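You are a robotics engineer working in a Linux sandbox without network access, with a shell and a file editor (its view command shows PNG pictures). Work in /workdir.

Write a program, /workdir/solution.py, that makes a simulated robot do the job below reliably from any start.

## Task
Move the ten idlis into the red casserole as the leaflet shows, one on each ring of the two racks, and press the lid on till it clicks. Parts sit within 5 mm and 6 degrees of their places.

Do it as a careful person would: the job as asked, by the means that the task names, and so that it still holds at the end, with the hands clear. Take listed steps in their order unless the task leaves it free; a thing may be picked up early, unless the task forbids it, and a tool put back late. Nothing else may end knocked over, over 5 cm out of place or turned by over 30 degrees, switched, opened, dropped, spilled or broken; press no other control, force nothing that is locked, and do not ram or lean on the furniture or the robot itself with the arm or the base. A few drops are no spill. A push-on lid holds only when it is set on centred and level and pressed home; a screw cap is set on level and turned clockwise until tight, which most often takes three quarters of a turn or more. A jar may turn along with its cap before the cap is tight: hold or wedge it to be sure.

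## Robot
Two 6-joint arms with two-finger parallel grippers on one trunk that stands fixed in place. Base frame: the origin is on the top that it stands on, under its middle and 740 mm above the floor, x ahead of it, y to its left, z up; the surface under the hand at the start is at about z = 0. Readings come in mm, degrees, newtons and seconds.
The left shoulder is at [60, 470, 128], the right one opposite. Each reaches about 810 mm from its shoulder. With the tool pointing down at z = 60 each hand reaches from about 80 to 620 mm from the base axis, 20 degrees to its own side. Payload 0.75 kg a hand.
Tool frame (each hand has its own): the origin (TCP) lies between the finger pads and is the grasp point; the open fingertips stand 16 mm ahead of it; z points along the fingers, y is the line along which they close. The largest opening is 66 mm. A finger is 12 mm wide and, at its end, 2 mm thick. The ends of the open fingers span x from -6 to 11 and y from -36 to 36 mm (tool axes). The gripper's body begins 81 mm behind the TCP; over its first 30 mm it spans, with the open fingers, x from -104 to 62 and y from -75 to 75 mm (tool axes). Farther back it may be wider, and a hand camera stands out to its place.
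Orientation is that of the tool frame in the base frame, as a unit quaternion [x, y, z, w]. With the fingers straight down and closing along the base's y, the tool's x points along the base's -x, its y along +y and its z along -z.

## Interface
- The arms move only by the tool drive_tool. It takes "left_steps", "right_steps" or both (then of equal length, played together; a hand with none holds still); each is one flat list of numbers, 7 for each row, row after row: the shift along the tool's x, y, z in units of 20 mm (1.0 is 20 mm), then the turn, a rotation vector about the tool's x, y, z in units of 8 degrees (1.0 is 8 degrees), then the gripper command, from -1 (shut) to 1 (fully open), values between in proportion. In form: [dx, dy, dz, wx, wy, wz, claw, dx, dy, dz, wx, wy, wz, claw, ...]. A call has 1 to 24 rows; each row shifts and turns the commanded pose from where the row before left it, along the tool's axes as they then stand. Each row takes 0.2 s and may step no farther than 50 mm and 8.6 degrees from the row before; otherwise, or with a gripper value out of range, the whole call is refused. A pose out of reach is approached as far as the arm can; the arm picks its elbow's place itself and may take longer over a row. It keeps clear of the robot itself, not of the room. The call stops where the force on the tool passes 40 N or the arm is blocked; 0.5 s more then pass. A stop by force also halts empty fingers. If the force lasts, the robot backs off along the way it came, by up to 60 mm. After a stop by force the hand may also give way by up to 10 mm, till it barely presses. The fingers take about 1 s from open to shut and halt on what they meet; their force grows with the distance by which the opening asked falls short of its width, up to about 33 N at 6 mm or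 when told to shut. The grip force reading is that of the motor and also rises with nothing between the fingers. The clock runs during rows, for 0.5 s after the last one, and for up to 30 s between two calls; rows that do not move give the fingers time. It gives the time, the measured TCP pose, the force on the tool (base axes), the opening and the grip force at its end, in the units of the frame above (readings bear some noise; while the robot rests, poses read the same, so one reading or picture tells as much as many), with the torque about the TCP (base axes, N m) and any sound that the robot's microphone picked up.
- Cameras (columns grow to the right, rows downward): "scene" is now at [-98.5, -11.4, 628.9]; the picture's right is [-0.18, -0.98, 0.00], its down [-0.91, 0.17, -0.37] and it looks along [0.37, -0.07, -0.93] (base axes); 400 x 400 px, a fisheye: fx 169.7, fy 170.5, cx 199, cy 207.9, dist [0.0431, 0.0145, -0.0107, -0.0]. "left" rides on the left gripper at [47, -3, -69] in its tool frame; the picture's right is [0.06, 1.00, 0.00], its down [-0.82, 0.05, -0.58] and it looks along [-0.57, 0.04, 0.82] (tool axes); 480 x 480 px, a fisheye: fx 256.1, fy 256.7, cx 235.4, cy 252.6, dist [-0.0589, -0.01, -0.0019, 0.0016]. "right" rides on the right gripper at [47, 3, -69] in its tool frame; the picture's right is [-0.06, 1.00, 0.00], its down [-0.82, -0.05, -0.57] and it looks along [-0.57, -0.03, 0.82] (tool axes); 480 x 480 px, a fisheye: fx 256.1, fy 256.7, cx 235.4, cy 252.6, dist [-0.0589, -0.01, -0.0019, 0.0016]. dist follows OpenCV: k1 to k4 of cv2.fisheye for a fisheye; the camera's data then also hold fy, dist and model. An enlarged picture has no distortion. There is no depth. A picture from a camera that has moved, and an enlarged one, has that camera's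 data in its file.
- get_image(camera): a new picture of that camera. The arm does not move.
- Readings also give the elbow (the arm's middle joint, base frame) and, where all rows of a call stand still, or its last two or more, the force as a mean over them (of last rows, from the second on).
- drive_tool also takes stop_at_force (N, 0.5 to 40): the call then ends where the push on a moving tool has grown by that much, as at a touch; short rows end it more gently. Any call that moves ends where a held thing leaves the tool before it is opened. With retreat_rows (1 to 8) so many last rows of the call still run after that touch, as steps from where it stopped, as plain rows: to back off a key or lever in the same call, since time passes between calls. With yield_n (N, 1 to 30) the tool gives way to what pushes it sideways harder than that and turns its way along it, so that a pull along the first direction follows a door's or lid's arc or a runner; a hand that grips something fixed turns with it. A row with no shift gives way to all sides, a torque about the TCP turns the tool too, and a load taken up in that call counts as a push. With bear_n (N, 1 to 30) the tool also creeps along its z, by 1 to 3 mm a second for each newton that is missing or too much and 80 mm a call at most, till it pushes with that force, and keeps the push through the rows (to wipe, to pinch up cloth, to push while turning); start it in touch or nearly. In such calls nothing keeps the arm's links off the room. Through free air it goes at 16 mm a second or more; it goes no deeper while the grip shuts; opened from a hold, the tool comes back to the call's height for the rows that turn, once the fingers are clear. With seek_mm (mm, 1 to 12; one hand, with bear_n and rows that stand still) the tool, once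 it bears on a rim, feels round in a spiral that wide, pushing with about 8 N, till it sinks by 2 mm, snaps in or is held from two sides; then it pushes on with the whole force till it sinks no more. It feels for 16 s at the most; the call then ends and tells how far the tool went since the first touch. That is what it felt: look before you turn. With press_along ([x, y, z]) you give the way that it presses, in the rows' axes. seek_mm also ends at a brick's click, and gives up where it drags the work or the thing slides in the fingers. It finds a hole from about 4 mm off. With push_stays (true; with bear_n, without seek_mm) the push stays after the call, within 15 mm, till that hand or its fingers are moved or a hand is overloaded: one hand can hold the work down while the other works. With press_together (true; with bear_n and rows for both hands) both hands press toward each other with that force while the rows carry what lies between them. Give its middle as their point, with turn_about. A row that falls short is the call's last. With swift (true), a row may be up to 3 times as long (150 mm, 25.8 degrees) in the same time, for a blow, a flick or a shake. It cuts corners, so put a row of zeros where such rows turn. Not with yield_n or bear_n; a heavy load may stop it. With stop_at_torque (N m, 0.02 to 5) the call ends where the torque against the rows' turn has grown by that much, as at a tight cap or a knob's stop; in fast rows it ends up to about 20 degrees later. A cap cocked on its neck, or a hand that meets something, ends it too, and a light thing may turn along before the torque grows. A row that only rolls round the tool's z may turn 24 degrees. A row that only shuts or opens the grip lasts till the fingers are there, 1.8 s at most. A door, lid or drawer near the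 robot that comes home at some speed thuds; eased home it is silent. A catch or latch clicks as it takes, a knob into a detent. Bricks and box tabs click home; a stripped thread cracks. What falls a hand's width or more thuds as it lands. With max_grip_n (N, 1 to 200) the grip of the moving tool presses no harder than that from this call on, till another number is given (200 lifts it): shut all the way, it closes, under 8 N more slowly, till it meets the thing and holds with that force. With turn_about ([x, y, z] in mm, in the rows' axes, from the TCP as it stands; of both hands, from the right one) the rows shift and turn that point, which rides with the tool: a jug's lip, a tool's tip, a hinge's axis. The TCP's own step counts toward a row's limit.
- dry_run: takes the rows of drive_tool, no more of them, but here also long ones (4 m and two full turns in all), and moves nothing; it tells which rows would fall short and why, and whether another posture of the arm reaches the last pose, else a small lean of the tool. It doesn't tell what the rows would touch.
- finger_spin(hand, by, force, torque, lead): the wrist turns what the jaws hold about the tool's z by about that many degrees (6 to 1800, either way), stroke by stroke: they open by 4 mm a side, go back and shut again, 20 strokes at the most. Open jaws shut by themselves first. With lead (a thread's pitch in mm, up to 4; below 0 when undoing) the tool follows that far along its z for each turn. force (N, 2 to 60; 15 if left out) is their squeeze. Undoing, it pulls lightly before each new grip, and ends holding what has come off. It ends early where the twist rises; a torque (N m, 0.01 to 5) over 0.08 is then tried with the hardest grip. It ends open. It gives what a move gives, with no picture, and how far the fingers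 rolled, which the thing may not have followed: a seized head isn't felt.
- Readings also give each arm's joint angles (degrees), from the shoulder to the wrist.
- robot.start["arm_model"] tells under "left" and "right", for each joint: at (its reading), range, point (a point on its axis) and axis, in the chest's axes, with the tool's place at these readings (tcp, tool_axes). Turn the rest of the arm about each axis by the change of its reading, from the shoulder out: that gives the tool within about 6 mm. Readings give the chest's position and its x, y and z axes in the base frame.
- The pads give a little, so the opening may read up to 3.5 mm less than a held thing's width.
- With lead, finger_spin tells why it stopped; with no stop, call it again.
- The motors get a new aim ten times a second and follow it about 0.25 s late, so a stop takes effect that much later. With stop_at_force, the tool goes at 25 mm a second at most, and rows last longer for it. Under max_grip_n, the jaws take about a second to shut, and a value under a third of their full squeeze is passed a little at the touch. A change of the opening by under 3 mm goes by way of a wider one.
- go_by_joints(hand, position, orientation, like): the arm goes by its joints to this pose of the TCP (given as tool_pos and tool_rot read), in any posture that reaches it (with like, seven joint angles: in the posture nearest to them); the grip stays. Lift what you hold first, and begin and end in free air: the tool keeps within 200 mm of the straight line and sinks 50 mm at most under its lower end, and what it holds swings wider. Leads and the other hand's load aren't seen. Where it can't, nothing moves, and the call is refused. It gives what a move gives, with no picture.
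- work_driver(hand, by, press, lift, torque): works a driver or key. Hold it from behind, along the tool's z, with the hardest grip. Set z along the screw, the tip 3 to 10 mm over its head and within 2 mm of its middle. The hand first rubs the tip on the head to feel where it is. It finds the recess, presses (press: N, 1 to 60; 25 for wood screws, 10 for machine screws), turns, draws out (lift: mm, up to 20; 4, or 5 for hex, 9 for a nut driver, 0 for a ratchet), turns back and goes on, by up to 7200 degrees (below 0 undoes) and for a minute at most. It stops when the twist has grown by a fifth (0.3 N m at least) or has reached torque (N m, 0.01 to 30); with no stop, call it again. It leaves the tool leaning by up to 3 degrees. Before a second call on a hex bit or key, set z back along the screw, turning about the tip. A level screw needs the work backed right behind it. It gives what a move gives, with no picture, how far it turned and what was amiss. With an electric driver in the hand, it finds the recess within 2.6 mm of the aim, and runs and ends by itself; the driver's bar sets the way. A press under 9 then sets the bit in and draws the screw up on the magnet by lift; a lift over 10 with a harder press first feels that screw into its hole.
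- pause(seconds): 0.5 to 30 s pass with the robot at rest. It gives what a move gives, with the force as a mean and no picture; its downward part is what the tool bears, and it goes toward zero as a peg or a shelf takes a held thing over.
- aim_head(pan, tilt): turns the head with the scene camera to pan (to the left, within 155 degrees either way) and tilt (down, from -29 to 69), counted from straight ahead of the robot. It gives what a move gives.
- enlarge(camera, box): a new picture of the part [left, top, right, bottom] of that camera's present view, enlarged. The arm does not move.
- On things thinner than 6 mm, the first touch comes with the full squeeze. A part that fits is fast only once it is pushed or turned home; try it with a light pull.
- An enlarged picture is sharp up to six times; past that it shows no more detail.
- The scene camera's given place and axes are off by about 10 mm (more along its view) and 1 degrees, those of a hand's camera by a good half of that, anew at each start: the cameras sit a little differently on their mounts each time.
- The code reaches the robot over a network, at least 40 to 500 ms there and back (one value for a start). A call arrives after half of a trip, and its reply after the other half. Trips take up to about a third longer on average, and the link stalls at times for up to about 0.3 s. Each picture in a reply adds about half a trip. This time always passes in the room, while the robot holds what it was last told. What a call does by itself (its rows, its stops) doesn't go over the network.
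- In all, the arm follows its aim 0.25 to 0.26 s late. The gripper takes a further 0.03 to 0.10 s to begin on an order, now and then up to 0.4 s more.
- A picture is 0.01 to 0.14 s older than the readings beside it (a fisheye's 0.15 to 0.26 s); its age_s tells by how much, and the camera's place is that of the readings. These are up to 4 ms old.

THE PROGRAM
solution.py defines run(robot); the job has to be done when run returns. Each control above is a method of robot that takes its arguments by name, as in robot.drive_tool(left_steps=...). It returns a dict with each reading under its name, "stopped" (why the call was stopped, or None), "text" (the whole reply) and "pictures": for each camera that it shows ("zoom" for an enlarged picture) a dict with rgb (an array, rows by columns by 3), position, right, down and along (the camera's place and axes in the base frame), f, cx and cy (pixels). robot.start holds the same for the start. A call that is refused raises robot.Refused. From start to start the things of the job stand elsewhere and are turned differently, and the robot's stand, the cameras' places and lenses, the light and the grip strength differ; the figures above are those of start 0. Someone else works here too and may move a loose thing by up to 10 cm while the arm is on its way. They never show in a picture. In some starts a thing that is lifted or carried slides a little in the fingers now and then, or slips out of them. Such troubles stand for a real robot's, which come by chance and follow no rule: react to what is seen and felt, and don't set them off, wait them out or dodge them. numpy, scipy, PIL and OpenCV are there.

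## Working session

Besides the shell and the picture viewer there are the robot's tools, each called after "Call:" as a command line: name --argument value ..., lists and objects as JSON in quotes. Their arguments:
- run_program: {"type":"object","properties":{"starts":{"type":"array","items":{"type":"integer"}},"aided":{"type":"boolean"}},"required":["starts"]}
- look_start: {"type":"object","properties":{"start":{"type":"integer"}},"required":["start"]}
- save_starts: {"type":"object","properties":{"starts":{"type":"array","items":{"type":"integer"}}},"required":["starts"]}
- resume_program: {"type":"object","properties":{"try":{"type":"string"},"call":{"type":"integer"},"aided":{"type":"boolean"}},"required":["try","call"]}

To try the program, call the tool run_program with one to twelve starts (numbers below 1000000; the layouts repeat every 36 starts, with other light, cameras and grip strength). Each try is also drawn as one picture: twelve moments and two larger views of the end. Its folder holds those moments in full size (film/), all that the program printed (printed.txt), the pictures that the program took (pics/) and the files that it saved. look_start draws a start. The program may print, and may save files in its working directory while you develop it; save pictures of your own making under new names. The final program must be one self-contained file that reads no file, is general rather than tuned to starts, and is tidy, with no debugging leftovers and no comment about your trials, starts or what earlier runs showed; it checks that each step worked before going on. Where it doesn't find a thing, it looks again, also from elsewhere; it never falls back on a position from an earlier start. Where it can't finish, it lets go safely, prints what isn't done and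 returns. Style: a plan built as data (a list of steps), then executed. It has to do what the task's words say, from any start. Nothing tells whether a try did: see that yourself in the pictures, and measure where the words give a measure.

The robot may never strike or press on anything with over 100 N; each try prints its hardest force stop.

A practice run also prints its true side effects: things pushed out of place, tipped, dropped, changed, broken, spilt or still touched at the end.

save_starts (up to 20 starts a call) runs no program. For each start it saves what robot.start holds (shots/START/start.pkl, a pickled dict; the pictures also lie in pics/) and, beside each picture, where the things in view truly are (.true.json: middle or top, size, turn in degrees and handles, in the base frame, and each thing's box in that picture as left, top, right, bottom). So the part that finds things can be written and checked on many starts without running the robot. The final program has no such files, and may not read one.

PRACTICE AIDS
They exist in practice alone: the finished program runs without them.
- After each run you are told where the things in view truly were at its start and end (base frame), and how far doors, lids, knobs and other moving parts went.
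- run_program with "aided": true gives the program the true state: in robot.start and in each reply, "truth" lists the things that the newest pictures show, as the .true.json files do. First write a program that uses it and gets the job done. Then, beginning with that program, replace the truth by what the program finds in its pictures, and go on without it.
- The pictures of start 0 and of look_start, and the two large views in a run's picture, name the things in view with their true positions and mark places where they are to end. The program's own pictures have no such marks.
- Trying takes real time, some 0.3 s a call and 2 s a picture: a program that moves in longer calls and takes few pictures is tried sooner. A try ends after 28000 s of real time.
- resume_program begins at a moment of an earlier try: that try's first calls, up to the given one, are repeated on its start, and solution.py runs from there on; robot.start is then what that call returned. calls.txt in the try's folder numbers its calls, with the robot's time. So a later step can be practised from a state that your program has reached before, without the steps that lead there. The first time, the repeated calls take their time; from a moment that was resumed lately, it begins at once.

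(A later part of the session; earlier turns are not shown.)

```bash
cd /workdir && cat src/plan.py src/job.py
```

```text
# ---------------------------------------------------------------- keeping clear

def box_points(xs, ys, zs):
    grid = [np.linspace(low, high, 2 + int((high - low) / 22)) for low, high in (xs, ys, zs)]
    points = np.stack(np.meshgrid(*grid), axis=-1).reshape(-1, 3)
    on_faces = np.isclose(points, [xs[0], ys[0], zs[0]]) | np.isclose(points, [xs[1], ys[1], zs[1]])
    return points[on_faces.sum(axis=1) >= 2]


GRIPPER_BODY = np.vstack([box_points((40, 64), (-12, 12), (-100, -58)), box_points((-30, 30), (-75, 75), (-111, -81)),
                          box_points((-104, -35), (-24, 24), (-140, -81)),
                          *[circle(45, z, 10) for z in (-140, -175, -210, -245)]])
ROBOT_SOLIDS = [(0, 0, 0, 52, 0, 700)] + [(x, y, 0, radius, 0, top) for x, y, _ in SHOULDER.values()
                                          for radius, top in ((105, 25), (55, 190))]
JOINT_LOW, JOINT_HIGH = np.array([-122, -100, 32, -152, 12, -174]), np.array([122, 69, 170, 152, 125, 174])
JOINT_SPARE = np.array([2, 1.5, 6, 3, 2, 4])  # kept free when a pose is chosen, as the hand never gets there exactly


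def within_reach(hand, poses, spare=0):
    joints = joints_for(hand.side, poses) - hand.errors[:6]
    spans = np.linalg.norm(poses[..., :2, 3] - SHOULDER[hand.side][:2], axis=-1)
    return ((joints > JOINT_LOW + spare) & (joints < JOINT_HIGH - spare)).all(axis=-1) & (spans > 150)


def gaps(world, poses, points, leave_out=None, within=60):
    """For each pose, how near the points that ride on it come to each obstacle; one column an obstacle."""
    x, y, z = np.moveaxis(np.float32(poses[:, :3, :3] @ points.T + poses[:, :3, 3:]), 1, 0)
    solids = ROBOT_SOLIDS + [(*thing.pose[:2, 3], inner, outer, thing.pose[2, 3] + bottom, thing.pose[2, 3] + top)
                             for thing in world.things if thing is not leave_out
                             for inner, outer, bottom, top in thing.kind.solids]
    found = [z.min(axis=1) + 6, world.high[0] + 62 - x.max(axis=1), world.high[1] + 110 - y.max(axis=1)]
    west, east, south, north, lowest = x.min(), x.max(), y.min(), y.max(), z.min()
    for middle_x, middle_y, inner, outer, bottom, top in np.float32(solids):
        if max(west - middle_x, middle_x - east, south - middle_y, middle_y - north, lowest - top + outer) > outer + within:
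            continue
        radius = np.hypot(x - middle_x, y - middle_y)
        aside = np.maximum(radius - outer, inner - radius) if inner else radius - outer
        above = np.maximum(z - top, bottom - z)
        outside = np.hypot(np.maximum(aside, 0), np.maximum(above, 0))
        found.append((outside + np.minimum(np.maximum(aside, above), 0)).min(axis=1))
    if world.leaflet is not None:
        x, y, z = np.moveaxis(abs(carry(np.linalg.inv(world.leaflet), np.dstack([x, y, z]))), 2, 0)
        slant = unit(np.array([LEAFLET_HEIGHT, LEAFLET_DEPTH / 2]))
        front, side = slant[0] * x + slant[1] * (z - LEAFLET_HEIGHT), y - LEAFLET_WIDTH / 2
        found.append(np.maximum(front, side).min(axis=1) - 4)
    return np.transpose(found)


def hand_points(opening):
    return np.vstack([GRIPPER_BODY, *finger_points(opening)])


def best_pose(world, hand, poses, costs, heights=(0,), leave_out=None, least_gap=1.5):
    """The cheapest and roomiest of the tool poses that the open hand can take at all these heights above it."""
    poses, costs = poses.reshape(-1, 4, 4), np.broadcast_to(costs, poses.shape[:-2]).ravel()
    stack = np.array([raised(poses, height) for height in heights])
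    reached = within_reach(hand, stack, JOINT_SPARE).all(axis=0)
    if not reached.any():
        return None
    room = gaps(world, stack[:, reached].reshape(-1, 4, 4), hand_points(FULL_OPENING), leave_out)
    room = room.reshape(len(heights), reached.sum(), -1).min(axis=0)
    stretch = np.maximum(55 - joints_for(hand.side, poses[reached])[:, 2], 0)
    costs = costs[reached] + stretch / 25 + 3 * np.exp((max(least_gap, 1.5) - room.clip(-9)) / 4).sum(axis=1)
    costs[room.min(axis=1) < least_gap] = np.inf
    return poses[reached][costs.argmin()] if np.isfinite(costs.min()) else None


def passes_over(world, poses, points):
    """Whether the points stay above anything that someone may have slid into their way."""
    x, y, z = np.moveaxis(poses[:, :3, :3] @ points.T + poses[:, :3, 3:], 1, 0)
    return z.min() > 60 and all((z[np.hypot(x - pot.pose[0, 3], y - pot.pose[1, 3]) < 235] > 105).all()
                                for pot in world.every(CASSEROLE))


def toward_shoulder(hand, pose, distances):
    return frame(np.outer(distances, np.r_[unit(SHOULDER[hand.side][:2] - pose[:2, 3]), 0])) @ pose


def way_up(hand, pose, height):
    """Waypoints straight up to a height. Where the arm is too short for that, it draws in for the last part."""
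    climb = frame(np.outer(np.linspace(0, max(height - pose[2, 3], 0), 12), [0, 0, 1])) @ pose
    reached = within_reach(hand, climb)
    if reached[-1] or height <= pose[2, 3]:
        return [climb[-1]]
    drawn = toward_shoulder(hand, climb[-1], np.arange(5, 100, 10))
    return [climb[max(reached.argmin() - 1, 0)], drawn[within_reach(hand, drawn).argmax()]]


def trace(hand, corners):
    return np.concatenate([corners[:1], *(sweep(hand.side, a, b, 20.0) for a, b in zip(corners, corners[1:]))])


def route(world, hand, target):
    """Waypoints of the lowest clear way for the hand and its load: up, and across to the target or above it."""
    start, points = hand.pose, hand_points(hand.width)
    if hand.held:
        points = np.vstack([points, carry(hand.hold, hand.held.kind.hull)])
    for margin, wary in ((20, apart(start, target) > 30), (20, False), (10, False), (4, False)):
        for height in range(40, 260, 15):
            up, down = way_up(hand, start, height), way_up(hand, target, height)[::-1]
            across = trace(hand, [up[-1], down[0]])
            if wary and not passes_over(world, across, points):
                continue
            detours = [detour for pose in across[[len(across) // 2, 0, -1]] for detour in
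                       (*toward_shoulder(hand, pose, (80, 190)), *(frame([[70, 0, 0], [-90, 0, 0]]) @ pose))]
            for via in ([], *([detour] for detour in detours)):
                corners = [*up, *via, *down]
                path = trace(hand, corners)
                if not within_reach(hand, path[1:]).all():
                    continue
                clear = gaps(world, path, points).min(axis=1)
                near_ends = [clear[i] - 1 + 0.2 * np.linalg.norm(path[:, :3, 3] - path[i, :3, 3], axis=1) for i in (0, -1)]
                if (clear >= np.clip(np.min(near_ends, axis=0), -3, margin)).all():
                    return corners if height > start[2, 3] else corners[1:]
    raise Trouble(f"the {hand.side} hand finds no clear way")


# ---------------------------------------------------------------- the work

PAD = np.array([4.0, 0.0, 8.0])  # where a thing's grasp point lies in the tool frame
KNOB_TOP = np.array([0.0, 0.0, 54.0])
YAWS = np.arange(-170.0, 171.0, 10.0)


class Approach(NamedTuple):
    """How a hand may come at a thing: its leans (the best first), the height it looks from and the room it needs."""
    pitches: tuple
    hover: float = 60.0
    least_gap: float = 1.5


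BY_KNOB = Approach((10, 5, 17, 24, 30))
STEEP = Approach((15, 20, 10))  # leaves an idli in the fingers as the casserole needs it
LEANING = Approach((15, 24, 6, 32, 39, 45))
CRAMPED = Approach((15, *range(-15, 56, 5)), 42.0, -2.0)

# For each kind: the height above its place at which it arrives, then the (height, tolerance) of each halt below that.
DESCENTS = {IDLI: (100, [(27, 1.5), (6, 1.0)]),
            SMALL_RACK: (125, [(86, 2.0), (48, 1.0), (28, 1.2), (8, 1.2)]),
            LARGE_RACK: (90, [(50, 1.0), (28, 1.2), (8, 1.2)]),
            LID: (65, [(15, 1.0)])}


def tool_at(point, axes, point_in_tool):
    return frame(point - axes @ point_in_tool, axes)


class Job:
    def __init__(self, robot):
        self.robot, self.world = robot, World(robot)
        self.left, self.right = self.world.hands
        self.setbacks = []  # the places at which taking hold has failed

    # ---- getting about

    def park(self, hand):
        if apart(hand.pose, hand.rest) > 40 or hand.pose[2, 3] < hand.rest[2, 3] - 40:
            hand.move(*route(self.world, hand, hand.rest))
        if not hand.in_step:
            hand.start_afresh(hand.rest)

    def travel(self, hand, target):
        """Goes to a pose with the other hand out of the way, and makes sure of the casserole before coming down."""
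        self.park(self.left if hand is self.right else self.right)
        waypoints = route(self.world, hand, target)
        hand.move(*waypoints)
        near = any(apart(target, pot.pose) < 320 for pot in self.world.every(CASSEROLE))
        if near and (hand.held or target[2, 3] < 150) and self.world.casserole_moved():
            raise Trouble("the casserole has been moved")
        if waypoints[-1][2, 3] > target[2, 3]:
            hand.move(target)

    def vantage(self, hand, pose, distance, turned=0.0, least_gap=15):
        """A tool pose from which the hand camera looks down on a place, or None."""
        yaw, pitch = np.meshgrid(np.arange(-150.0, 151, 15), np.arange(0.0, 46, 9))
        poses = tool_at(pose[:3, 3], tool_axes(bearing(hand.side, pose[:3, 3]) + yaw, pitch), [15, 0, distance])
        return best_pose(self.world, hand, poses, abs(yaw - turned) / 60 + pitch / 20, least_gap=least_gap)

    def view_of(self, pose, distance):
        """A hand's view of a place, or None if neither hand gets there."""
        for hand in (self.right, self.left):
            vantage = self.vantage(hand, pose, distance)
            if vantage is not None:
                self.travel(hand, vantage)
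                return hand.look()
        return None

    # ---- getting to know the table and the robot's own errors

    def overview(self):
        for hand in self.world.hands:
            self.park(hand)
        return self.world.head.look()

    def prepare(self):
        world = self.world
        for hand in world.hands:
            hand.errors = np.zeros_like(hand.errors)
            hand.start_afresh(hand.rest)
        world.head.errors, world.things = np.zeros_like(world.head.errors), []
        world.head.aim()
        world.survey(world.head.look())
        idlis = [thing for thing in world.every(IDLI) if self.vantage(self.left, thing.pose, 150, 0, 35) is not None]
        spread = sorted(idlis, key=lambda thing: apart(thing.pose, self.left.rest))[:1]
        while len(spread) < min(4, len(idlis)):
            spread.append(max(idlis, key=lambda thing: min(apart(thing.pose, other.pose) for other in spread)))
        looks = [(self.left, thing, 150, turned) for thing, turned in zip(spread, (0, 60, 0, -60))]
        looks += [(self.left, thing, 110, -90) for thing in spread[:1]]
        looks += [(self.right, thing, distance, turned) for kind, distance, turned in (
            (LID, 200, 0), (LARGE_RACK, 150, 0), (SMALL_RACK, 130, -75), (SMALL_RACK, 170, 60), (CASSEROLE, 230, 0))
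            for thing in world.every(kind)]
        views = []
        for hand, thing, distance, turned in looks:
            vantage = self.vantage(hand, thing.pose, distance, turned, 35)
            if vantage is not None:
                self.travel(hand, vantage)
                views.append(hand.look())
        world.calibrate(self.overview(), views)

    def inspect(self):
        view = self.view_of(self.find(CASSEROLE).pose, 195)
        if view is None:
            raise Trouble("the casserole is out of reach")
        self.world.look_into(view)

    def search(self):
        """Looks over the table from one place after another, and yields before and after each look."""
        world = self.world
        yield
        world.survey(self.overview())
        yield
        for hand in world.hands:
            aside = self.vantage(hand, frame([260, 0.3 * SHOULDER[hand.side][1], 0]), 230)
            if aside is not None:
                self.travel(hand, aside)
                world.survey(world.head.look())
                yield
        places = [frame(pot.pose[:3, 3] + 170 * turn("z", way)[:, 0])
                  for pot in world.every(CASSEROLE) for way in (0, -55, 55, -110, 110, 180)]
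        places += [frame([x, y, 0]) for y in np.linspace(world.high[1], world.low[1], 7)
                   for x in np.linspace(world.low[0], world.high[0], 3)]
        for place in places:
            view = self.view_of(place, 190)
            for kind, total in COUNTS.items():
                if view and (kind is IDLI or len(world.every(kind)) < total):
                    world.take_in(view, kind, place, 180)
            yield

    def find(self, kind):
        for _ in self.search():
            if self.world.every(kind):
                break
        return self.world.the(kind)

    # ---- taking hold

    def setbacks_at(self, thing):
        return sum(apart(thing.pose, place) < 25 for place in self.setbacks)

    def choose_grasp(self, hand, thing, approach, like=None):
        """The best tool pose for taking a thing, or None. After a setback there, another turn is preferred."""
        yaw, pitch, lift = np.meshgrid(YAWS, approach.pitches, (0, 2.5, 5) if thing.kind is IDLI else (0,))
        axes = tool_axes(bearing(hand.side, thing.pose[:3, 3]) + yaw, pitch)
        if tilt_of(thing.pose) > (14 if thing.kind is IDLI else 4):
            axes = thing.pose[:3, :3] @ turn("z", -heading_of(thing.pose)) @ axes
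        poses = tool_at(carry(thing.pose, thing.kind.grasp_point) + lift[..., None] * [0, 0, 1], axes, PAD)
        turned = (0, 70, -70)[self.setbacks_at(thing) % 3]
        costs = abs(yaw - turned) / 200 + abs(pitch - approach.pitches[0]) / 20 + lift / 4
        if like is not None:
            costs = costs + 1.5 * (abs(axes - like[:3, :3]).max(axis=(-1, -2)) > 0.06)
        return best_pose(self.world, hand, poses, costs, np.linspace(0, approach.hover, 4), thing, approach.least_gap)

    def reach_for(self, hand, thing, approach):
        """Brings the open hand just above a thing, following it if it is moved, and gives the pose for the grasp."""
        grasp = self.choose_grasp(hand, thing, approach)
        for _ in range(4):
            if grasp is None:
                raise Trouble(f"the {hand.side} hand has no room to take the {thing.name}")
            self.travel(hand, raised(grasp, approach.hover))
            self.world.locate(hand.look(), thing)
            aimed, grasp = grasp, self.choose_grasp(hand, thing, approach, like=grasp)
            if grasp is not None and (abs(change_between(aimed, grasp)) < [12, 12, 12, 4, 4, 4]).all():
                hand.settle(raised(grasp, 26), 2.5)
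                view = hand.look()
                pose = follow(view, thing.kind, thing.pose, SEATED * [1, 1, 0.5, 1, 1, 1])
                if pose is not None and apart(pose, thing.pose) < 4:
                    shift = frame((slid(view, thing.kind, pose, thing.pose[2, 3]) - thing.pose)[:3, 3])
                    thing.pose = shift @ thing.pose
                    return shift @ grasp
        raise Trouble(f"the {thing.name} does not stay where it is seen")

    def pick(self, hand, thing, approach):
        try:
            hand.lower(self.reach_for(hand, thing, approach), [(7, 1.5)])
            hand.set_opening(0, max_grip_n=thing.kind.grip_force)
            LOG("grasp", thing.name, hand.side, hand.width, tilt_of(hand.pose))
            if not hand.grips(thing.kind):
                hand.set_opening(FULL_OPENING)
                raise Trouble(f"the {hand.side} hand does not get hold of the {thing.name}")
        except Trouble:
            self.setbacks.append(thing.pose)
            raise
        self.world.things.remove(thing)
        hand.held, hand.hold = thing, np.linalg.inv(hand.pose) @ thing.pose
        hand.move(raised(hand.pose, 35), step=12)
        self.check_hold(hand)

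    def check_hold(self, hand):
        """Measures how the thing lies in the fingers; gives the view that it used."""
        view, kind = hand.look(), hand.held.kind
        if not hand.grips(kind):
            raise Trouble(f"the {kind.name} has slipped out of the {hand.side} hand")
        slack = np.array([5, 5, 5, 5, 5, 5] if kind in RACKS else [5, 5, 5, 1, 1, 1])
        before = view.tool @ hand.hold
        pose = follow(view, kind, before, slack)
        if pose is not None:
            rise = (pose - before)[2, 3]
            if kind is IDLI and abs(rise) < 3.5:  # this much may be due to the idli's own size
                pose = slid(view, kind, pose, before[2, 3] + 0.45 * rise)
            hand.hold = np.linalg.inv(view.tool) @ pose
        LOG("hold", hand.width, carry(hand.hold, kind.grasp_point), OFF(self.robot, kind, view.tool @ hand.hold))
        return view

    # ---- setting down

    def choose_release(self, hand, place, hover):
        """The best tool pose that sets the held thing upright on a place, or None."""
        kind = hand.held.kind
        yaw, tipped = np.meshgrid(np.arange(0.0, 360, 72 if kind in RACKS else 6),
                                  (-20, -10, -5, 0, 5, 10) if kind is IDLI else (0,))
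        axes = turn("z", yaw) @ hand.hold[:3, :3].T @ turn("y", -tipped)
        headings = np.degrees(np.arctan2(-axes[..., 0, 1], axes[..., 1, 1]))
        costs = abs(wrap(headings - bearing(hand.side, place[:3, 3]))) / 200 + abs(tipped) / 5
        poses = tool_at(carry(place, kind.grasp_point), axes, carry(hand.hold, kind.grasp_point))
        return best_pose(self.world, hand, poses, costs, (0, 20, 40, hover))

    def let_go(self, hand, height):
        """Opens the fingers and draws them straight up; gives the thing that they held."""
        thing, release = hand.held, hand.pose
        thing.pose, hand.held = release @ hand.hold, None
        self.world.things.append(thing)
        hand.set_opening(FULL_OPENING)
        LOG("   opened", (hand.pose - release)[:3, 3])
        hand.move(raised(release, 24), raised(release, height), step=15)
        return thing

    def free_spots(self, hand):
        """Clear places on the table for the held thing that the right hand reaches too, the best first."""
        (near, right), (far, left) = self.world.low, self.world.high
        x, y = np.mgrid[near:far:15, right:left:15].reshape(2, -1)
        spots = frame(np.c_[x, y, np.zeros_like(x)])
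        room = gaps(self.world, spots, np.array([[0, 0, 1.0]]))[:, 1:].min(axis=1) - hand.held.kind.radius
        reach = np.max([np.hypot(x - SHOULDER[side][0], y - SHOULDER[side][1]) for side in (hand.side, "right")], axis=0)
        merit = np.where((room > 8) & (reach < 620), np.minimum(room, 65) - abs(reach - 380) / 10, -np.inf)
        while np.isfinite(merit.max()):
            best = merit.argmax()
            yield spots[best]
            merit[np.hypot(x - x[best], y - y[best]) < 40] = -np.inf

    def set_aside(self, hand):
        """Puts the held thing down on the table."""
        for spot in self.free_spots(hand):
            release = self.choose_release(hand, raised(spot, 2.5), 40)
            if release is not None and self.choose_grasp(self.right, Thing(hand.held.kind, spot), STEEP) is not None:
                self.travel(hand, raised(release, 40))
                hand.lower(release, [(10, 3.0)])
                thing = self.let_go(hand, 50)
                thing.pose = level(thing.pose, 0)
                return
        raise Trouble(f"there is no room on the table for the {hand.held.name}")

    def carry_to(self, hand, place):
        """Brings the held thing above a place in the casserole; gives the view from there."""
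        hover, _ = DESCENTS[hand.held.kind]
        release = self.choose_release(hand, place, hover)
        if release is None:
            raise Trouble(f"the {hand.side} hand has no room to put the {hand.held.name} in")
        self.travel(hand, raised(release, hover))
        return self.check_hold(hand)

    def put_in(self, hand, place):
        """Lowers the held thing from above onto a place in the casserole and leaves it there."""
        kind, axes = hand.held.kind, hand.pose[:3, :3]
        if kind is not IDLI:
            yaw = heading_of(hand.pose @ hand.hold)
            axes = turn("z", yaw - (wrap(yaw, 72) if kind in RACKS else 0)) @ hand.hold[:3, :3].T
        hover, stages = DESCENTS[kind]
        hand.lower(tool_at(carry(raised(place, 1.5), kind.grasp_point), axes, carry(hand.hold, kind.grasp_point)), stages)
        return self.let_go(hand, hover)

    # ---- the plan's steps

    def seat(self, kind):
        """Sets a rack or the lid into its place in the casserole."""
        world, hand = self.world, self.right
        if world.inside(self.find(kind)):
            self.pick(hand, world.the(kind), BY_KNOB)
            self.set_aside(hand)
        self.inspect()
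        if not all(world.bears(rack.kind, len(RINGS)) for rack in world.racks_inside()):
            raise Trouble("an idli is not on its ring")
        self.pick(hand, self.find(kind), BY_KNOB)
        self.carry_to(hand, world.seat(kind))
        thing = self.put_in(hand, world.seat(kind))
        world.locate(hand.look(), thing)
        LOG("SEATED", kind.name, change_between(world.seat(kind), thing.pose), world.is_seated(kind))

    def empty_rings(self, rack, leave_out=None):
        others = [idli for idli in self.world.load_of(rack) if idli is not leave_out]
        rings = {number: frame(ring) for number, ring in enumerate(carry(rack.pose, RINGS))}
        return {number: ring for number, ring in rings.items() if all(apart(ring, idli.pose) > 55 for idli in others)}

    def next_idli(self, rack):
        """The idli to be put in next, with the hand and the approach that can take it."""
        world = self.world
        for _ in self.search():
            strays = [idli for idli in world.load_of(rack) if world.off_ring(idli, rack) >= ON_RING]
            idlis = strays or [idli for idli in world.outside(IDLI) if self.setbacks_at(idli) < 4]
            idlis.sort(key=lambda idli: (self.setbacks_at(idli), apart(idli.pose, frame([150, -50, 0]))))
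            for ways in ([(self.right, STEEP), (self.left, LEANING), (self.right, LEANING)],
                         [(self.left, CRAMPED), (self.right, CRAMPED)]):
                for idli, (hand, approach) in itertools.product(idlis, ways):
                    if self.choose_grasp(hand, idli, approach) is not None:
                        return idli, hand, approach
        raise Trouble("no idli is to be seen within reach")

    def lay_idli(self, kind, _count):
        """Puts one more idli on a ring of this rack."""
        world, hand, rack = self.world, self.right, self.world.the(kind)
        idli, bringer, approach = self.next_idli(rack)
        if approach is not STEEP:
            self.pick(bringer, idli, approach)
            self.set_aside(bringer)
        self.pick(hand, idli, STEEP)
        rings = self.empty_rings(rack)
        order = sorted(rings, key=lambda number: apart(rings[number], hand.pose))
        order = [number for number in order if self.choose_release(hand, rings[number], DESCENTS[IDLI][0]) is not None]
        if not order:
            raise Trouble(f"no ring of the {rack.name} is free and within reach")
        if order[0] not in world.follow_rack(self.carry_to(hand, rings[order[0]]), rack):
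            raise Trouble(f"the ring of the {rack.name} is not to be seen where it was")
        self.put_in(hand, frame(carry(rack.pose, RINGS[order[0]])))
        world.locate(hand.look(), idli)
        LOG("LAID", world.off_ring(idli, rack), OFF(self.robot, IDLI, idli.pose), OFF(self.robot, rack.kind, rack.pose))

    def press_lid(self):
        """Presses on the lid's knob with the shut fingertips."""
        world, hand, lid = self.world, self.right, self.world.the(LID)
        yaw, pitch = np.meshgrid(YAWS, (0, 7, 14, 21))
        poses = tool_at(carry(lid.pose, KNOB_TOP), tool_axes(heading_of(hand.pose) + yaw, pitch), FINGERTIPS[:3, 3])
        top = best_pose(world, hand, poses, abs(yaw) / 100 + pitch / 20, (0, 60), leave_out=lid)
        if top is None:
            raise Trouble("the lid's knob is out of reach")
        self.travel(hand, raised(top, 50))
        world.locate(hand.look(), lid)
        if not world.is_seated(LID):
            raise Trouble("the lid is not centred on the casserole")
        hand.set_opening(0)
        hand.lower(tool_at(carry(lid.pose, KNOB_TOP + [0, 0, 3]), top[:3, :3], FINGERTIPS[:3, 3]), [(10, 1.5)])
        for force in (26, 30):
            if not world.has_clicked():
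                hand.press(force)
        hand.move(raised(hand.pose, 60))
        hand.start_afresh(hand.reading)
        hand.set_opening(FULL_OPENING)
        if not world.has_clicked():
            self.pick(hand, lid, BY_KNOB)
            self.set_aside(hand)
            raise Trouble("the lid did not click")

    # ---- after a mishap, and at the end

    def clear_hands(self):
        """Brings both hands to rest, open; what they still hold goes onto the table."""
        world, reply = self.world, self.robot.pause(seconds=1.5)
        for hand in world.hands:
            hand.note(reply)
            if hand.held and not hand.grips(hand.held.kind):
                hand.held = None
        for hand in world.hands:
            self.park(hand)
            if not hand.held and hand.opening < FULL_OPENING:
                hand.set_opening(FULL_OPENING)
        for hand in world.hands:
            if hand.held:
                world.survey(world.head.look())
                self.set_aside(hand)
                self.park(hand)

    def recover(self):
        self.clear_hands()
        if self.world.calibrated:
            self.world.survey(self.overview())
            self.inspect()


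# ---------------------------------------------------------------- the plan

class Step(NamedTuple):
    title: str
    action: Callable   # a method of Job
    goal: Callable     # a method of World that tells whether the step is done
    details: tuple = ()


def tier(kind, where):
    return [Step(f"set the {kind.name} {where}", Job.seat, World.is_seated, (kind,)),
            *[Step(f"lay idli {count} of 5 on the {kind.name}", Job.lay_idli, World.bears, (kind, count))
              for count in range(1, 6)]]


PLAN = [
    Step("find the things and calibrate the arms", Job.prepare, World.is_calibrated),
    *tier(SMALL_RACK, "on the casserole's floor"),
    *tier(LARGE_RACK, "on the casserole's ledge"),
    Step("set the lid on", Job.seat, World.is_seated, (LID,)),
    Step("press the lid till it clicks", Job.press_lid, World.has_clicked),
]
ATTEMPTS = 20  # for each step, counting the recoveries in between


def undone(world):
    return [step for step in PLAN if not step.goal(world, *step.details)]


def run(robot):
    """Always works on the first step whose goal is not met, so that whatever has come undone is done again."""
    job, attempts, upset = Job(robot), Counter(), False
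    LOG(START(job))
    while undone(job.world) and attempts[undone(job.world)[0]] < ATTEMPTS:
        step = undone(job.world)[0]
        attempts[step] += 1
        try:
            if upset:
                job.recover()
            else:
                LOG("STEP", step.title, NOW(robot))
                step.action(job, *step.details)
            upset = False
        except (Trouble, robot.Refused) as trouble:
            print(f"While trying to {step.title}: {trouble}")
            LOG("TROUBLE", trouble)
            upset = True
    for _ in range(3):
        try:
            job.clear_hands()
            break
        except (Trouble, robot.Refused) as trouble:
            print(f"While clearing the hands: {trouble}")
    for step in undone(job.world):
        print(f"Not done: {step.title}")
```

```bash
cd /workdir && cat src/sight.py src/calib.py src/world.py
```

```text
# ---------------------------------------------------------------- finding things

LEAFLET_WIDTH, LEAFLET_DEPTH, LEAFLET_HEIGHT = 420.0, 193.0, 265.0
TABLE, TABLE_HALF = frame([400, -130, 0]), 820.0
ROUGH = np.array([15, 15, 8, 1.5, 1.5, 20])
LEVEL = np.array([15, 15, 2, 0.3, 0.3, 20])
FLAT = np.array([15, 15, 0.3, 0.3, 0.3, 20])
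UPRIGHT = np.array([15, 15, 8, 0.3, 0.3, 20])
SEATED = np.array([4, 4, 2, 0.4, 0.4, 3])
ASKEW = np.array([15, 15, 15, 10, 10, 20])


class Head:
    """The scene camera. It gives one sharp view of the table, stitched from enlarged parts."""
    PARTS = ([195, 110, 355, 270], [60, 120, 205, 265], [140, 180, 260, 300], [140, 110, 260, 230])
    error_spread = np.array([10, 10, 12, 1, 1, 1])

    def __init__(self, robot):
        self.robot, self.errors, self.whole = robot, np.zeros(6), None

    def aim(self):
        self.robot.aim_head(pan=0, tilt=55)
        self.whole = View(self.robot.get_image(camera="scene")["pictures"]["scene"])

    def true_camera(self, reported, errors):
        return nudged(reported, errors)

    def look_at(self, pose):
        x, y = self.whole.project(pose[:3, 3]).round().astype(int).tolist()
        return View(self.robot.enlarge(camera="scene", box=[x - 70, y - 70, x + 70, y + 70])["pictures"]["zoom"], self)

    def look(self):
        focal, size, middle = 480.0, (1400, 800), np.array([620.0, 400.0])
        rgb, filled = np.zeros(size[::-1] + (3,), np.float32), np.zeros(size[::-1], bool)
        for box in self.PARTS:
            part = self.robot.enlarge(camera="scene", box=box)["pictures"]["zoom"]
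            grow = focal / part["f"]
            warp = np.c_[grow * np.eye(2), middle - grow * np.array([part["cx"], part["cy"]])]
            piece = cv2.warpAffine(np.float32(part["rgb"]), warp, size, flags=cv2.INTER_CUBIC,
                                   borderMode=cv2.BORDER_REPLICATE)
            covered = cv2.warpAffine(np.ones(np.shape(part["rgb"])[:2], np.float32), warp, size) > 0.99
            if (covered & filled).any():
                piece *= rgb[covered & filled].mean(axis=0) / piece[covered & filled].mean(axis=0)
            rgb[covered], filled = piece[covered], filled | covered
        view = View(dict(part, rgb=rgb, f=focal, cx=middle[0], cy=middle[1]), self)
        view.clear = np.float32(filled)
        return view


def knob_kind(view, pose):
    """Tells the racks, by their red or black knobs, from the steamer plates with their grey posts."""
    knob, face = (colours_on(view, pose, circle(radius, z, 24)) for radius, z in ((3, 22), (40, 3)))
    if not len(knob) or not len(face):
        return None
    if np.median(redness(knob)) > 0.2:
        return LARGE_RACK
    return SMALL_RACK if np.median(knob) < 0.4 * np.median(face) else PLATE


def looks_like(view, kind, pose):
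    """Whether the colours within a fitted outline suit the kind."""
    if kind in (*RACKS, PLATE):
        return knob_kind(view, pose) is kind
    inside = colours_on(view, pose, circle(0.6 * kind.radius, kind.profile[0][1], 36))
    if len(inside) < 6:
        return False
    if kind is IDLI:
        return np.median(inside) > 60 and np.median(redness(inside)) < 0.12
    return (np.median(redness(inside)) > 0.2) == (kind is LID)


def clear_fit(view, kind, guess, slack):
    """A fit that leaves no doubt, or None. An idli may lean on something."""
    fit = fit_outline(view, kind, guess, slack, reach=4 + kind.radius / 12)
    if kind is IDLI and 0.4 < fit.matched < 0.8:
        leaning = fit_outline(view, kind, guess, ASKEW)
        fit = leaning if leaning.matched > 0.87 else fit
    return fit if fit.matched > (0.75 if kind is IDLI else 0.5) else None


def faint_fit(view, kind, guess, slack):
    """The same for an idli on a rack: its outline is faint, and a bare ring differs only by its dark holes."""
    fit = fit_outline(view, kind, guess, slack)
    pixels, scale = view.flat_pixels(raised(fit.pose, 16), 19, 1.0)
    dents = cv2.morphologyEx(np.log(view.read(view.layer(kind.tint), pixels) + 8), cv2.MORPH_BLACKHAT, np.ones((5, 5)))
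    dents = dents[(np.hypot(*np.meshgrid(scale, scale)) < 19) & view.shows(pixels)]
    return fit if fit.matched > 0.38 and len(dents) > 300 and np.percentile(dents, 98) < 0.07 else None


def find_things(view, kind, around, half, count, slack, fit_with=clear_fit, hints=()):
    """Fits of up to count things of a kind within half of a pose, the clearest first."""
    fits = [fit_with(view, kind, guess, slack) for guess in (*find_round(view, kind, around, half, count + 5), *hints)
            if kind is IDLI or looks_like(view, kind, guess)]
    fits = [fit for fit in fits if fit and fit.shown > 0.45 and looks_like(view, kind, fit.pose)]
    distinct = []
    for fit in sorted(fits, key=lambda fit: -fit.matched * np.sqrt(fit.shown)):
        if all(apart(fit.pose, other.pose) > kind.radius for other in distinct):
            distinct.append(fit)
    return distinct[:count]


def seek_rack(view, kind, around):
    """The pose of a rack that may lie askew and raised near a place on the table, or None."""
    guesses = [nudged(level(around, height), np.r_[0, 0, 0, lean])
               for height in (10, 35, 60, 85) for lean in (np.zeros(3), *circle(18, count=6))]
    fit = max((fit_rack(view, guess, ASKEW, reach=70) for guess in guesses), key=lambda fit: fit.shown * fit.matched)
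    for _ in range(2):
        fit = fit_rack(view, fit.pose, ASKEW)
    return fit.pose if len(bare_rings(fit)) > 1 and knob_kind(view, fit.pose) is kind else None


def centred_on(rack, idlis):
    """The pose of a rack with no bare ring, shifted a little and turned so that its rings lie under its five idlis."""
    places = carry(np.linalg.inv(rack), [idli.pose[:3, 3] for idli in idlis])
    middle = np.clip(places.mean(axis=0), -2.5, 2.5) * [1, 1, 0]
    ways = unit(places[:, :2] - middle[:2]) @ [1, 1j]
    LOG("   pentagon", middle, np.angle((ways**5).sum(), deg=True) / 5)
    return rack @ frame(middle, turn("z", np.angle((ways**5).sum(), deg=True) / 5))


def slid(view, kind, pose, height):
    """A pose slid along the camera's line of sight to a height."""
    sight = carry(pose, [0, 0, kind.profile[0][1]]) - view.eye
    return frame(sight * (height - pose[2, 3]) / sight[2]) @ pose


def stood(view, kind, pose, height):
    return level(slid(view, kind, pose, height), height)


def find_leaflet(view):
    """The pose of the standing leaflet, from where its light front meets the dark table."""
    half, layer = LEAFLET_WIDTH / 2, np.log(cv2.GaussianBlur(view.layer(BRIGHT), (0, 0), 1.0) + 8)
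    along, up = np.linspace(-half + 15, half - 15, 24), np.linspace(10, 70, 6)
    edges = np.array([(y, 0) for y in along] + [(y, z) for y in (-half, half) for z in up])
    inward = np.array([(0, 1)] * len(along) + [(y, 0) for y in (1, -1) for _ in up])

    def front(points):
        y, z = points.T
        return np.c_[(z / LEAFLET_HEIGHT - 1) * LEAFLET_DEPTH / 2, y, z]

    places = np.dstack(np.meshgrid(np.arange(500, 760, 5), np.arange(-380, 120, 5), [0])).reshape(-1, 1, 3)
    best = (0.0, None)
    for yaw in range(-12, 13, 2):
        inner, outer = (view.read(layer, view.project(places + front(edges + 5 * way * inward) @ turn("z", yaw).T))
                        for way in (1, -1))
        score = np.clip(inner - outer, 0, 0.6).mean(axis=1)
        if score.max() > best[0]:
            best = (score.max(), frame(places[score.argmax(), 0], turn("z", yaw)))
    return best[1] if best[0] > 0.25 else None


# ---------------------------------------------------------------- calibration

FINGER_EDGES = [((-1, 33, 16), (-10.3, 33, -34), 14), ((0.5, 33, 16), (7.5, 33, 16), 6),
                ((8.75, 35, 16), (15.6, 45.2, -14), 14)]


def find_mount(hand, views):
    """The camera's pose on the gripper, from the edges of the open fingers in the mean of its pictures."""
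    points = np.vstack([np.linspace(start, end, count + 1)[1:] for start, end, count in FINGER_EDGES])
    ahead = points + np.vstack([np.tile(0.1 * unit(np.subtract(end, start)), (count, 1))
                                for start, end, count in FINGER_EDGES])
    points, ahead = (np.vstack([half, half * [1, -1, 1]]) for half in (points, ahead))
    view = copy.copy(views[0])
    view.pose, view.clear = hand.given_mount, np.ones_like(view.clear)
    darkness = -np.sqrt(np.mean([other.rgb.mean(axis=2) for other in views], axis=0).clip(0))
    pixels = view.project(points)
    across = unit(view.project(ahead) - pixels)[:, ::-1] * [1, -1]
    middles = view.project(np.c_[np.full(len(points), 4), 34 * np.sign(points[:, 1]), np.zeros(len(points))])
    across *= np.sign(((pixels - middles) * across).sum(axis=1))[:, None]

    shifts = np.mgrid[-18:19:1.2, -12:13:1.2, -24:25:1.5].reshape(3, -1).T
    tried, blurred = view.project(points + shifts[:, None]), cv2.GaussianBlur(darkness, (0, 0), 1.0)
    fall = view.read(blurred, tried - 2 * across) - view.read(blurred, tried + 2 * across)
    pose = frame(shifts[np.clip(fall, -1, 1.5).mean(axis=1).argmax()])
    for reach in (4.0, 2.5):
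        pixels = view.project(carry(pose, points))
        offset, _ = find_edges(view, darkness, pixels, across, reach)
        marks = Marks(points, pixels + offset[:, None] * across, across)
        pose = solve_pose(view, pose, marks, np.eye(4), np.array([20, 20, 20, 0.3, 0.3, 0.3]), 0.5)
    if np.median(abs(marks.misses(view, pose))) > 1.0:
        raise Trouble(f"the {hand.side} camera does not show the fingertips clearly")
    return frame(FINGERTIPS[:3, 3] - carry(pose, FINGERTIPS[:3, 3])) @ hand.given_mount


def adjust(cameras, sightings, footing):
    """Finds the errors of the arms and cameras, and the things' places, under which all pictures agree.

    A sighting is (view, thing, marks); footing gives the height at which a thing rests and its doubt."""
    things = list(dict.fromkeys(thing for _, thing, _ in sightings))
    sizes = [len(camera.errors) for camera in cameras] + [6] * len(things)
    part = {owner: np.arange(end - size, end) for owner, size, end in zip(cameras + things, sizes, np.cumsum(sizes))}
    for softness in (16, 8, 4, 2, 1, 1):
        off, spread, probes = np.zeros(sum(sizes)), np.ones(sum(sizes)), {}
        for camera in cameras:
            off[part[camera]], spread[part[camera]] = camera.errors, camera.error_spread
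        for thing in things:
            height, doubt = footing(thing)
            off[part[thing]] = change_between(level(thing.pose, height), thing.pose)
            spread[part[thing]] = [50, 50, doubt, 0.1, 0.1, 5 if thing.kind in RACKS else 0.1]
        normal, pull = np.diag(1 / spread**2), off / spread**2
        for view, thing, marks in sightings:
            camera = view.camera
            if view not in probes:
                view.pose = camera.true_camera(view.reported, camera.errors)
                tried = camera.errors + 0.01 * np.eye(len(camera.errors))
                probes[view] = view.pose @ np.linalg.inv([camera.true_camera(view.reported, e) for e in tried])
            misses, slopes = marks.misses(view, thing.pose), marks.slopes(view, thing.pose)
            slopes = np.c_[slopes @ change_between(thing.pose, probes[view] @ thing.pose).T / 0.01, slopes]
            weighted = slopes.T * trust(misses, 0.6 * softness) * softness**2 * 12 / len(misses)
            both = np.r_[part[camera], part[thing]]
            normal[np.ix_(both, both)] += weighted @ slopes
            pull[both] += weighted @ misses
        step = -np.linalg.solve(normal, pull)
        for camera in cameras:
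            camera.errors = camera.errors + step[part[camera]]
        for thing in things:
            thing.pose = nudged(thing.pose, step[part[thing]])


# ---------------------------------------------------------------- what is where

ON_RING = 3.2  # how far from a ring's middle an idli may be seen and still count as on it


class World:
    """The robot and all that it knows of the things on the table. A thing in a hand is not among them."""

    def __init__(self, robot):
        self.head = Head(robot)
        self.hands = [Hand(robot, side) for side in SHOULDER]
        self.things, self.leaflet = [], None
        self.low, self.high = np.array([130.0, -500.0]), np.array([700.0, 520.0])  # the table, as far as it is known
        self.casserole_in_head = None  # where the head camera last saw it
        self.calibrated = False

    def every(self, *kinds):
        return [thing for thing in self.things if thing.kind in kinds]

    def the(self, kind):
        if not self.every(kind):
            raise Trouble(f"the {kind.name} is not to be seen")
        return self.every(kind)[0]

    def inside(self, thing):
        """Whether a thing lies in or on the casserole."""
        return thing.kind is not CASSEROLE and any(apart(thing.pose, pot.pose) < 113 for pot in self.every(CASSEROLE))

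    def outside(self, *kinds):
        return [thing for thing in self.every(*kinds) if not self.inside(thing)]

    def racks_inside(self):
        return sorted(filter(self.inside, self.every(*RACKS)), key=lambda rack: rack.pose[2, 3])

    def seat(self, kind):
        return level(self.the(CASSEROLE).pose, self.the(CASSEROLE).pose[2, 3] + SEAT_HEIGHT[kind])

    def load_of(self, rack):
        """The idlis that lie on a rack, on its rings or not."""
        return [idli for idli in self.every(IDLI)
                if apart(idli.pose, rack.pose) < 100 and -5 < (idli.pose - rack.pose)[2, 3] < 36]

    def off_ring(self, idli, rack):
        x, y, z = (carry(rack.pose, RINGS) - idli.pose[:3, 3]).T
        return max(np.hypot(x, y).min(), abs(z).min() - 2)

    # ---- what the plan's steps are to bring about

    def is_calibrated(self):
        return self.calibrated

    def is_seated(self, kind):
        for thing in filter(self.inside, self.every(kind)):
            if kind in RACKS and self.bears(kind, 1):
                return True
            return (apart(thing.pose, self.seat(kind)) < 5 and abs(thing.pose - self.seat(kind))[2, 3] < 6
                    and tilt_of(thing.pose) < 3 and (kind is LID or abs(wrap(heading_of(thing.pose), 72)) < 5))
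        return False

    def bears(self, kind, count):
        return sum(self.off_ring(idli, rack) < ON_RING
                   for rack in self.every(kind) for idli in self.load_of(rack)) >= count

    def has_clicked(self):
        return any("snap" in sound or "click" in sound for hand in self.hands for sound in hand.sounds)

    # ---- taking in pictures

    def footing(self, thing):
        """The height at which a thing is likely to rest, and how far that is in doubt."""
        gap = min([apart(thing.pose, plate.pose) for plate in self.every(PLATE)], default=np.inf)
        if thing.kind is not IDLI or gap > 125:
            return 0.0, 0.4
        return (5.0, 1.0) if gap < 85 else (2.0, 3.0)

    def rested(self, view, thing):
        """A pose from a hand's view, drawn toward the thing's footing unless it clearly rests at another height."""
        height, doubt = self.footing(thing)
        off = thing.pose[2, 3] - height
        return slid(view, thing.kind, thing.pose, height + off * (1 if abs(off) > 5 or doubt > 2 else 0.25))

    def relocate(self, thing, pose):
        """Notes a thing's new pose; whatever lies in or on it goes along."""
        load = self.load_of(thing) if thing.kind in RACKS else []
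        if thing.kind is CASSEROLE:
            load = list(filter(self.inside, self.things))
        change = pose @ np.linalg.inv(thing.pose)
        for moved in (thing, *load):
            moved.pose = change @ moved.pose

    def is_mirage(self, thing):
        """Whether what looks like an idli is a knob, a rack's ring or a picture on the leaflet."""
        if thing.kind is not IDLI:
            return False
        x, y, _ = carry(np.linalg.inv(self.leaflet), thing.pose[:3, 3]) if self.leaflet is not None else (0, np.inf, 0)
        return (x > -LEAFLET_DEPTH / 2 and abs(y) < LEAFLET_WIDTH / 2
                or any(apart(thing.pose, other.pose) < other.kind.radius for other in self.outside(LID, *RACKS)))

    def survey(self, view):
        """Takes the things outside the casserole from the head's view. Those that it cannot see are remembered."""
        leaflet = find_leaflet(view)
        self.leaflet = self.leaflet if leaflet is None else leaflet
        for kind, total in COUNTS.items():
            known = self.outside(kind)
            held = [hand for hand in self.hands if hand.held and hand.held.kind is kind]
            count = max(total - len(held) - len(self.every(kind)) + len(known), 0)
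            fits = find_things(view, kind, TABLE, TABLE_HALF, count + 2, LEVEL if self.calibrated else ROUGH)
            found = [Thing(kind, stood(view, kind, fit.pose, self.footing(Thing(kind, fit.pose))[0])) for fit in fits]
            found = [thing for thing in found if not self.inside(thing) and not self.is_mirage(thing)]
            if kind is CASSEROLE and found:
                self.casserole_in_head = found[0].pose
                for thing in known:
                    self.relocate(thing, found[0].pose)
            unseen = [old for old in known if all(apart(old.pose, thing.pose) > kind.radius for thing in found)]
            self.things = [thing for thing in self.things if thing not in known] + (found + unseen)[:count]
        places = [thing.pose[:2, 3] for thing in self.things]
        self.low[1], self.high = np.min([self.low, *places], axis=0)[1], np.max([self.high, *places], axis=0)
        LOG("survey", dict(Counter(thing.name for thing in self.things)), len(found), len(unseen))

    def note(self, found, trusted=()):
        """Gives the known things for those that a view shows. A trusted one keeps its pose unless it shows far off."""
        seen = []
        for thing in found:
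            known = [old for old in self.every(thing.kind) if old not in seen
                     and (COUNTS[old.kind] == 1 or np.linalg.norm((old.pose - thing.pose)[:3, 3]) < old.kind.radius + 4)]
            if not known:
                self.things.append(thing)
            elif known[0] not in trusted or apart(known[0].pose, thing.pose) > 6:
                self.relocate(known[0], thing.pose)
            seen.append(known[0] if known else thing)
        return seen

    def take_in(self, view, kind, around, half):
        """Notes the things of a kind that a hand's view shows near a place, and gives them."""
        found = []
        for fit in find_things(view, kind, around, half, min(COUNTS[kind], 6), UPRIGHT):
            thing = Thing(kind, self.rested(view, Thing(kind, fit.pose)))
            LOG("   saw", kind.name, round(fit.shown, 2), round(fit.matched, 2), fit.pose[:3, 3], OFF(self.head.robot, kind, thing.pose))
            doubtful = self.is_mirage(thing) or self.inside(thing) or fit.shown < 0.8 and apart(thing.pose, around) > 30
            if kind is not IDLI or not doubtful:
                found.append(thing)
        return self.note(found)

    def locate(self, view, thing):
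        """Corrects a thing's pose by a hand's view of its place. If it is not there, it is forgotten."""
        if thing.kind in RACKS:
            fit = fit_rack(view, thing.pose, ASKEW, reach=30)
            pose = fit.pose if len(bare_rings(fit)) > 2 else seek_rack(view, thing.kind, thing.pose)
            LOG("   rack", round(fit.shown * fit.matched * 150), bare_rings(fit), fit.pose[:3, 3], tilt_of(fit.pose), OFF(self.head.robot, thing.kind, fit.pose))
            if pose is not None:
                return self.relocate(thing, pose)
        elif thing.kind is IDLI and self.inside(thing):
            if thing in self.look_over_rack(view, thing):
                return
            raise Trouble("the idli is not to be seen at its place on the rack")
        elif thing in self.take_in(view, thing.kind, thing.pose, 110):
            return
        if thing.kind is not CASSEROLE:
            self.things.remove(thing)
        raise Trouble(f"the {thing.name} is not where it was")

    def look_into(self, view):
        """Notes the casserole's place, and the lid or else the top rack and its idlis, from a view from above."""
        if not self.outside(LID) and self.take_in(view, LID, self.seat(LID), 110):
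            return
        self.things = [thing for thing in self.things if thing.kind is not LID or not self.inside(thing)]
        self.locate(view, self.the(CASSEROLE))
        for kind in RACKS:
            pose = None if self.every(kind) else seek_rack(view, kind, self.the(CASSEROLE).pose)
            if pose is not None:
                self.things.append(Thing(kind, pose))
        if self.racks_inside() and self.is_seated(self.racks_inside()[-1].kind):
            self.look_over_rack(view)

    def follow_rack(self, view, rack, reaches=(0,)):
        """Corrects a seated rack's pose by its holes, and gives the numbers of its bare rings."""
        prior = level(rack.pose, self.seat(rack.kind)[2, 3])
        fit = max((fit_rack(view, prior, SEATED, reach) for reach in reaches), key=lambda fit: fit.matched)
        LOG("   ring", round(fit.shown * fit.matched * 150), bare_rings(fit), change_between(rack.pose, fit.pose), OFF(self.head.robot, rack.kind, fit.pose))
        if bare_rings(fit):
            self.relocate(rack, fit.pose)
        return bare_rings(fit)

    def look_over_rack(self, view, nearest=None):
        """Notes the idlis on the top rack and gives those in view. Only one right below the hand shows exactly."""
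        rack = self.racks_inside()[-1]
        bare = self.follow_rack(view, rack, (0,) if nearest else (0, 6))
        face, covered = raised(rack.pose, RACK_THICKNESS), frame(np.delete(carry(rack.pose, RINGS), bare, axis=0))
        found = [Thing(IDLI, fit.pose) for fit in find_things(view, IDLI, face, 90, 6, FLAT, faint_fit, covered)]
        if not nearest and not bare and len(found) == len(RINGS):
            self.relocate(rack, centred_on(rack.pose, found))
        LOG("   found", np.array([self.off_ring(idli, rack) for idli in found]))
        seen = self.note(found, [idli for idli in self.load_of(rack) if idli is not nearest])
        for idli in self.load_of(rack):
            hidden = any(apart(idli.pose, ring) < 10 for ring in covered)
            if idli not in seen and (not hidden or any(apart(idli.pose, other.pose) < 45 for other in seen)):
                self.things.remove(idli)
        LOG("tier", rack.name, bare, len(seen), np.array([self.off_ring(idli, rack) for idli in self.load_of(rack)]))
        return seen

    def casserole_moved(self):
        """Whether the head camera shows the casserole at another place than it last did."""
        before, view = self.casserole_in_head, self.head.look_at(raised(self.casserole_in_head, 60))
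        fit = fit_outline(view, CASSEROLE, before, SEATED * [1, 1, 0.2, 0.2, 0.2, 1], reach=4)
        LOG("   glance", round(fit.matched, 2), apart(fit.pose, before))
        if fit.matched > 0.35 and apart(fit.pose, before) < 3:
            return False
        return any(apart(stood(view, CASSEROLE, fit.pose, 0), before) > 6
                   for fit in find_things(view, CASSEROLE, before, 130, 1, LEVEL))

    # ---- calibration

    def sightings(self, view, things, doubt, turned):
        """The marks of those things that are near a camera, each sought within doubt of its place."""
        found, by_hand = [], view.camera is not self.head
        for thing in things:
            if by_hand and apart(thing.pose, view.pose) > (200 if doubt > 30 else 330):
                continue
            if by_hand and thing.kind in RACKS:
                fit = fit_rack(view, thing.pose, ROUGH * [2, 2, 2, 4, 4, 1], reach=doubt)
                if fit.shown * fit.matched > 0.4:
                    if thing not in turned:
                        turned.add(thing)
                        thing.pose = frame(thing.pose[:3, 3], turn("z", heading_of(fit.pose)))
                    fifths = round((heading_of(fit.pose) - heading_of(thing.pose)) / 72)
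                    found.append((view, thing, fit.marks._replace(points=fit.marks.points @ turn("z", 72 * fifths).T)))
            else:
                found += [(view, thing, fit.marks)
                          for fit in find_things(view, thing.kind, thing.pose, doubt, 1, ROUGH * [1, 1, 2, 2, 2, 1])]
        return found

    def calibrate(self, overview, views):
        """Works out how the arms' readings and the cameras are off, from views of things that have not moved."""
        before = [copy.copy(thing) for thing in self.things]
        self.things = []
        self.survey(overview)
        steady = [thing for thing in self.every(IDLI, CASSEROLE, LID, *RACKS)
                  if any(old.kind is thing.kind and apart(old.pose, thing.pose) < 4 for old in before)]
        for hand in self.hands:
            own = [view for view in views if view.camera is hand]
            if len(own) < 3:
                raise Trouble(f"the {hand.side} hand has too few things to look at")
            hand.mount = find_mount(hand, own)
        turned = set()
        for doubt in (48, 20, 10):
            for view in views:
                view.camera.place_view(view)
            sightings = [seen for view in (*views, overview) for seen in self.sightings(view, steady, doubt, turned)]
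            adjust([self.head, *self.hands], sightings, self.footing)
        for hand in self.hands:
            misses = [np.median(abs(marks.misses(view, thing.pose)))
                      for view, thing, marks in sightings if view.camera is hand]
            LOG("calib", hand.side, len(steady), len(misses), np.median(misses), np.max(misses), hand.errors)
            if len(misses) < 4 or np.median(misses) > 1.0:
                raise Trouble(f"the {hand.side} camera's pictures do not agree")
        overview.pose = self.head.true_camera(overview.reported, self.head.errors)
        self.things, self.calibrated = [], True
        self.survey(overview)
```

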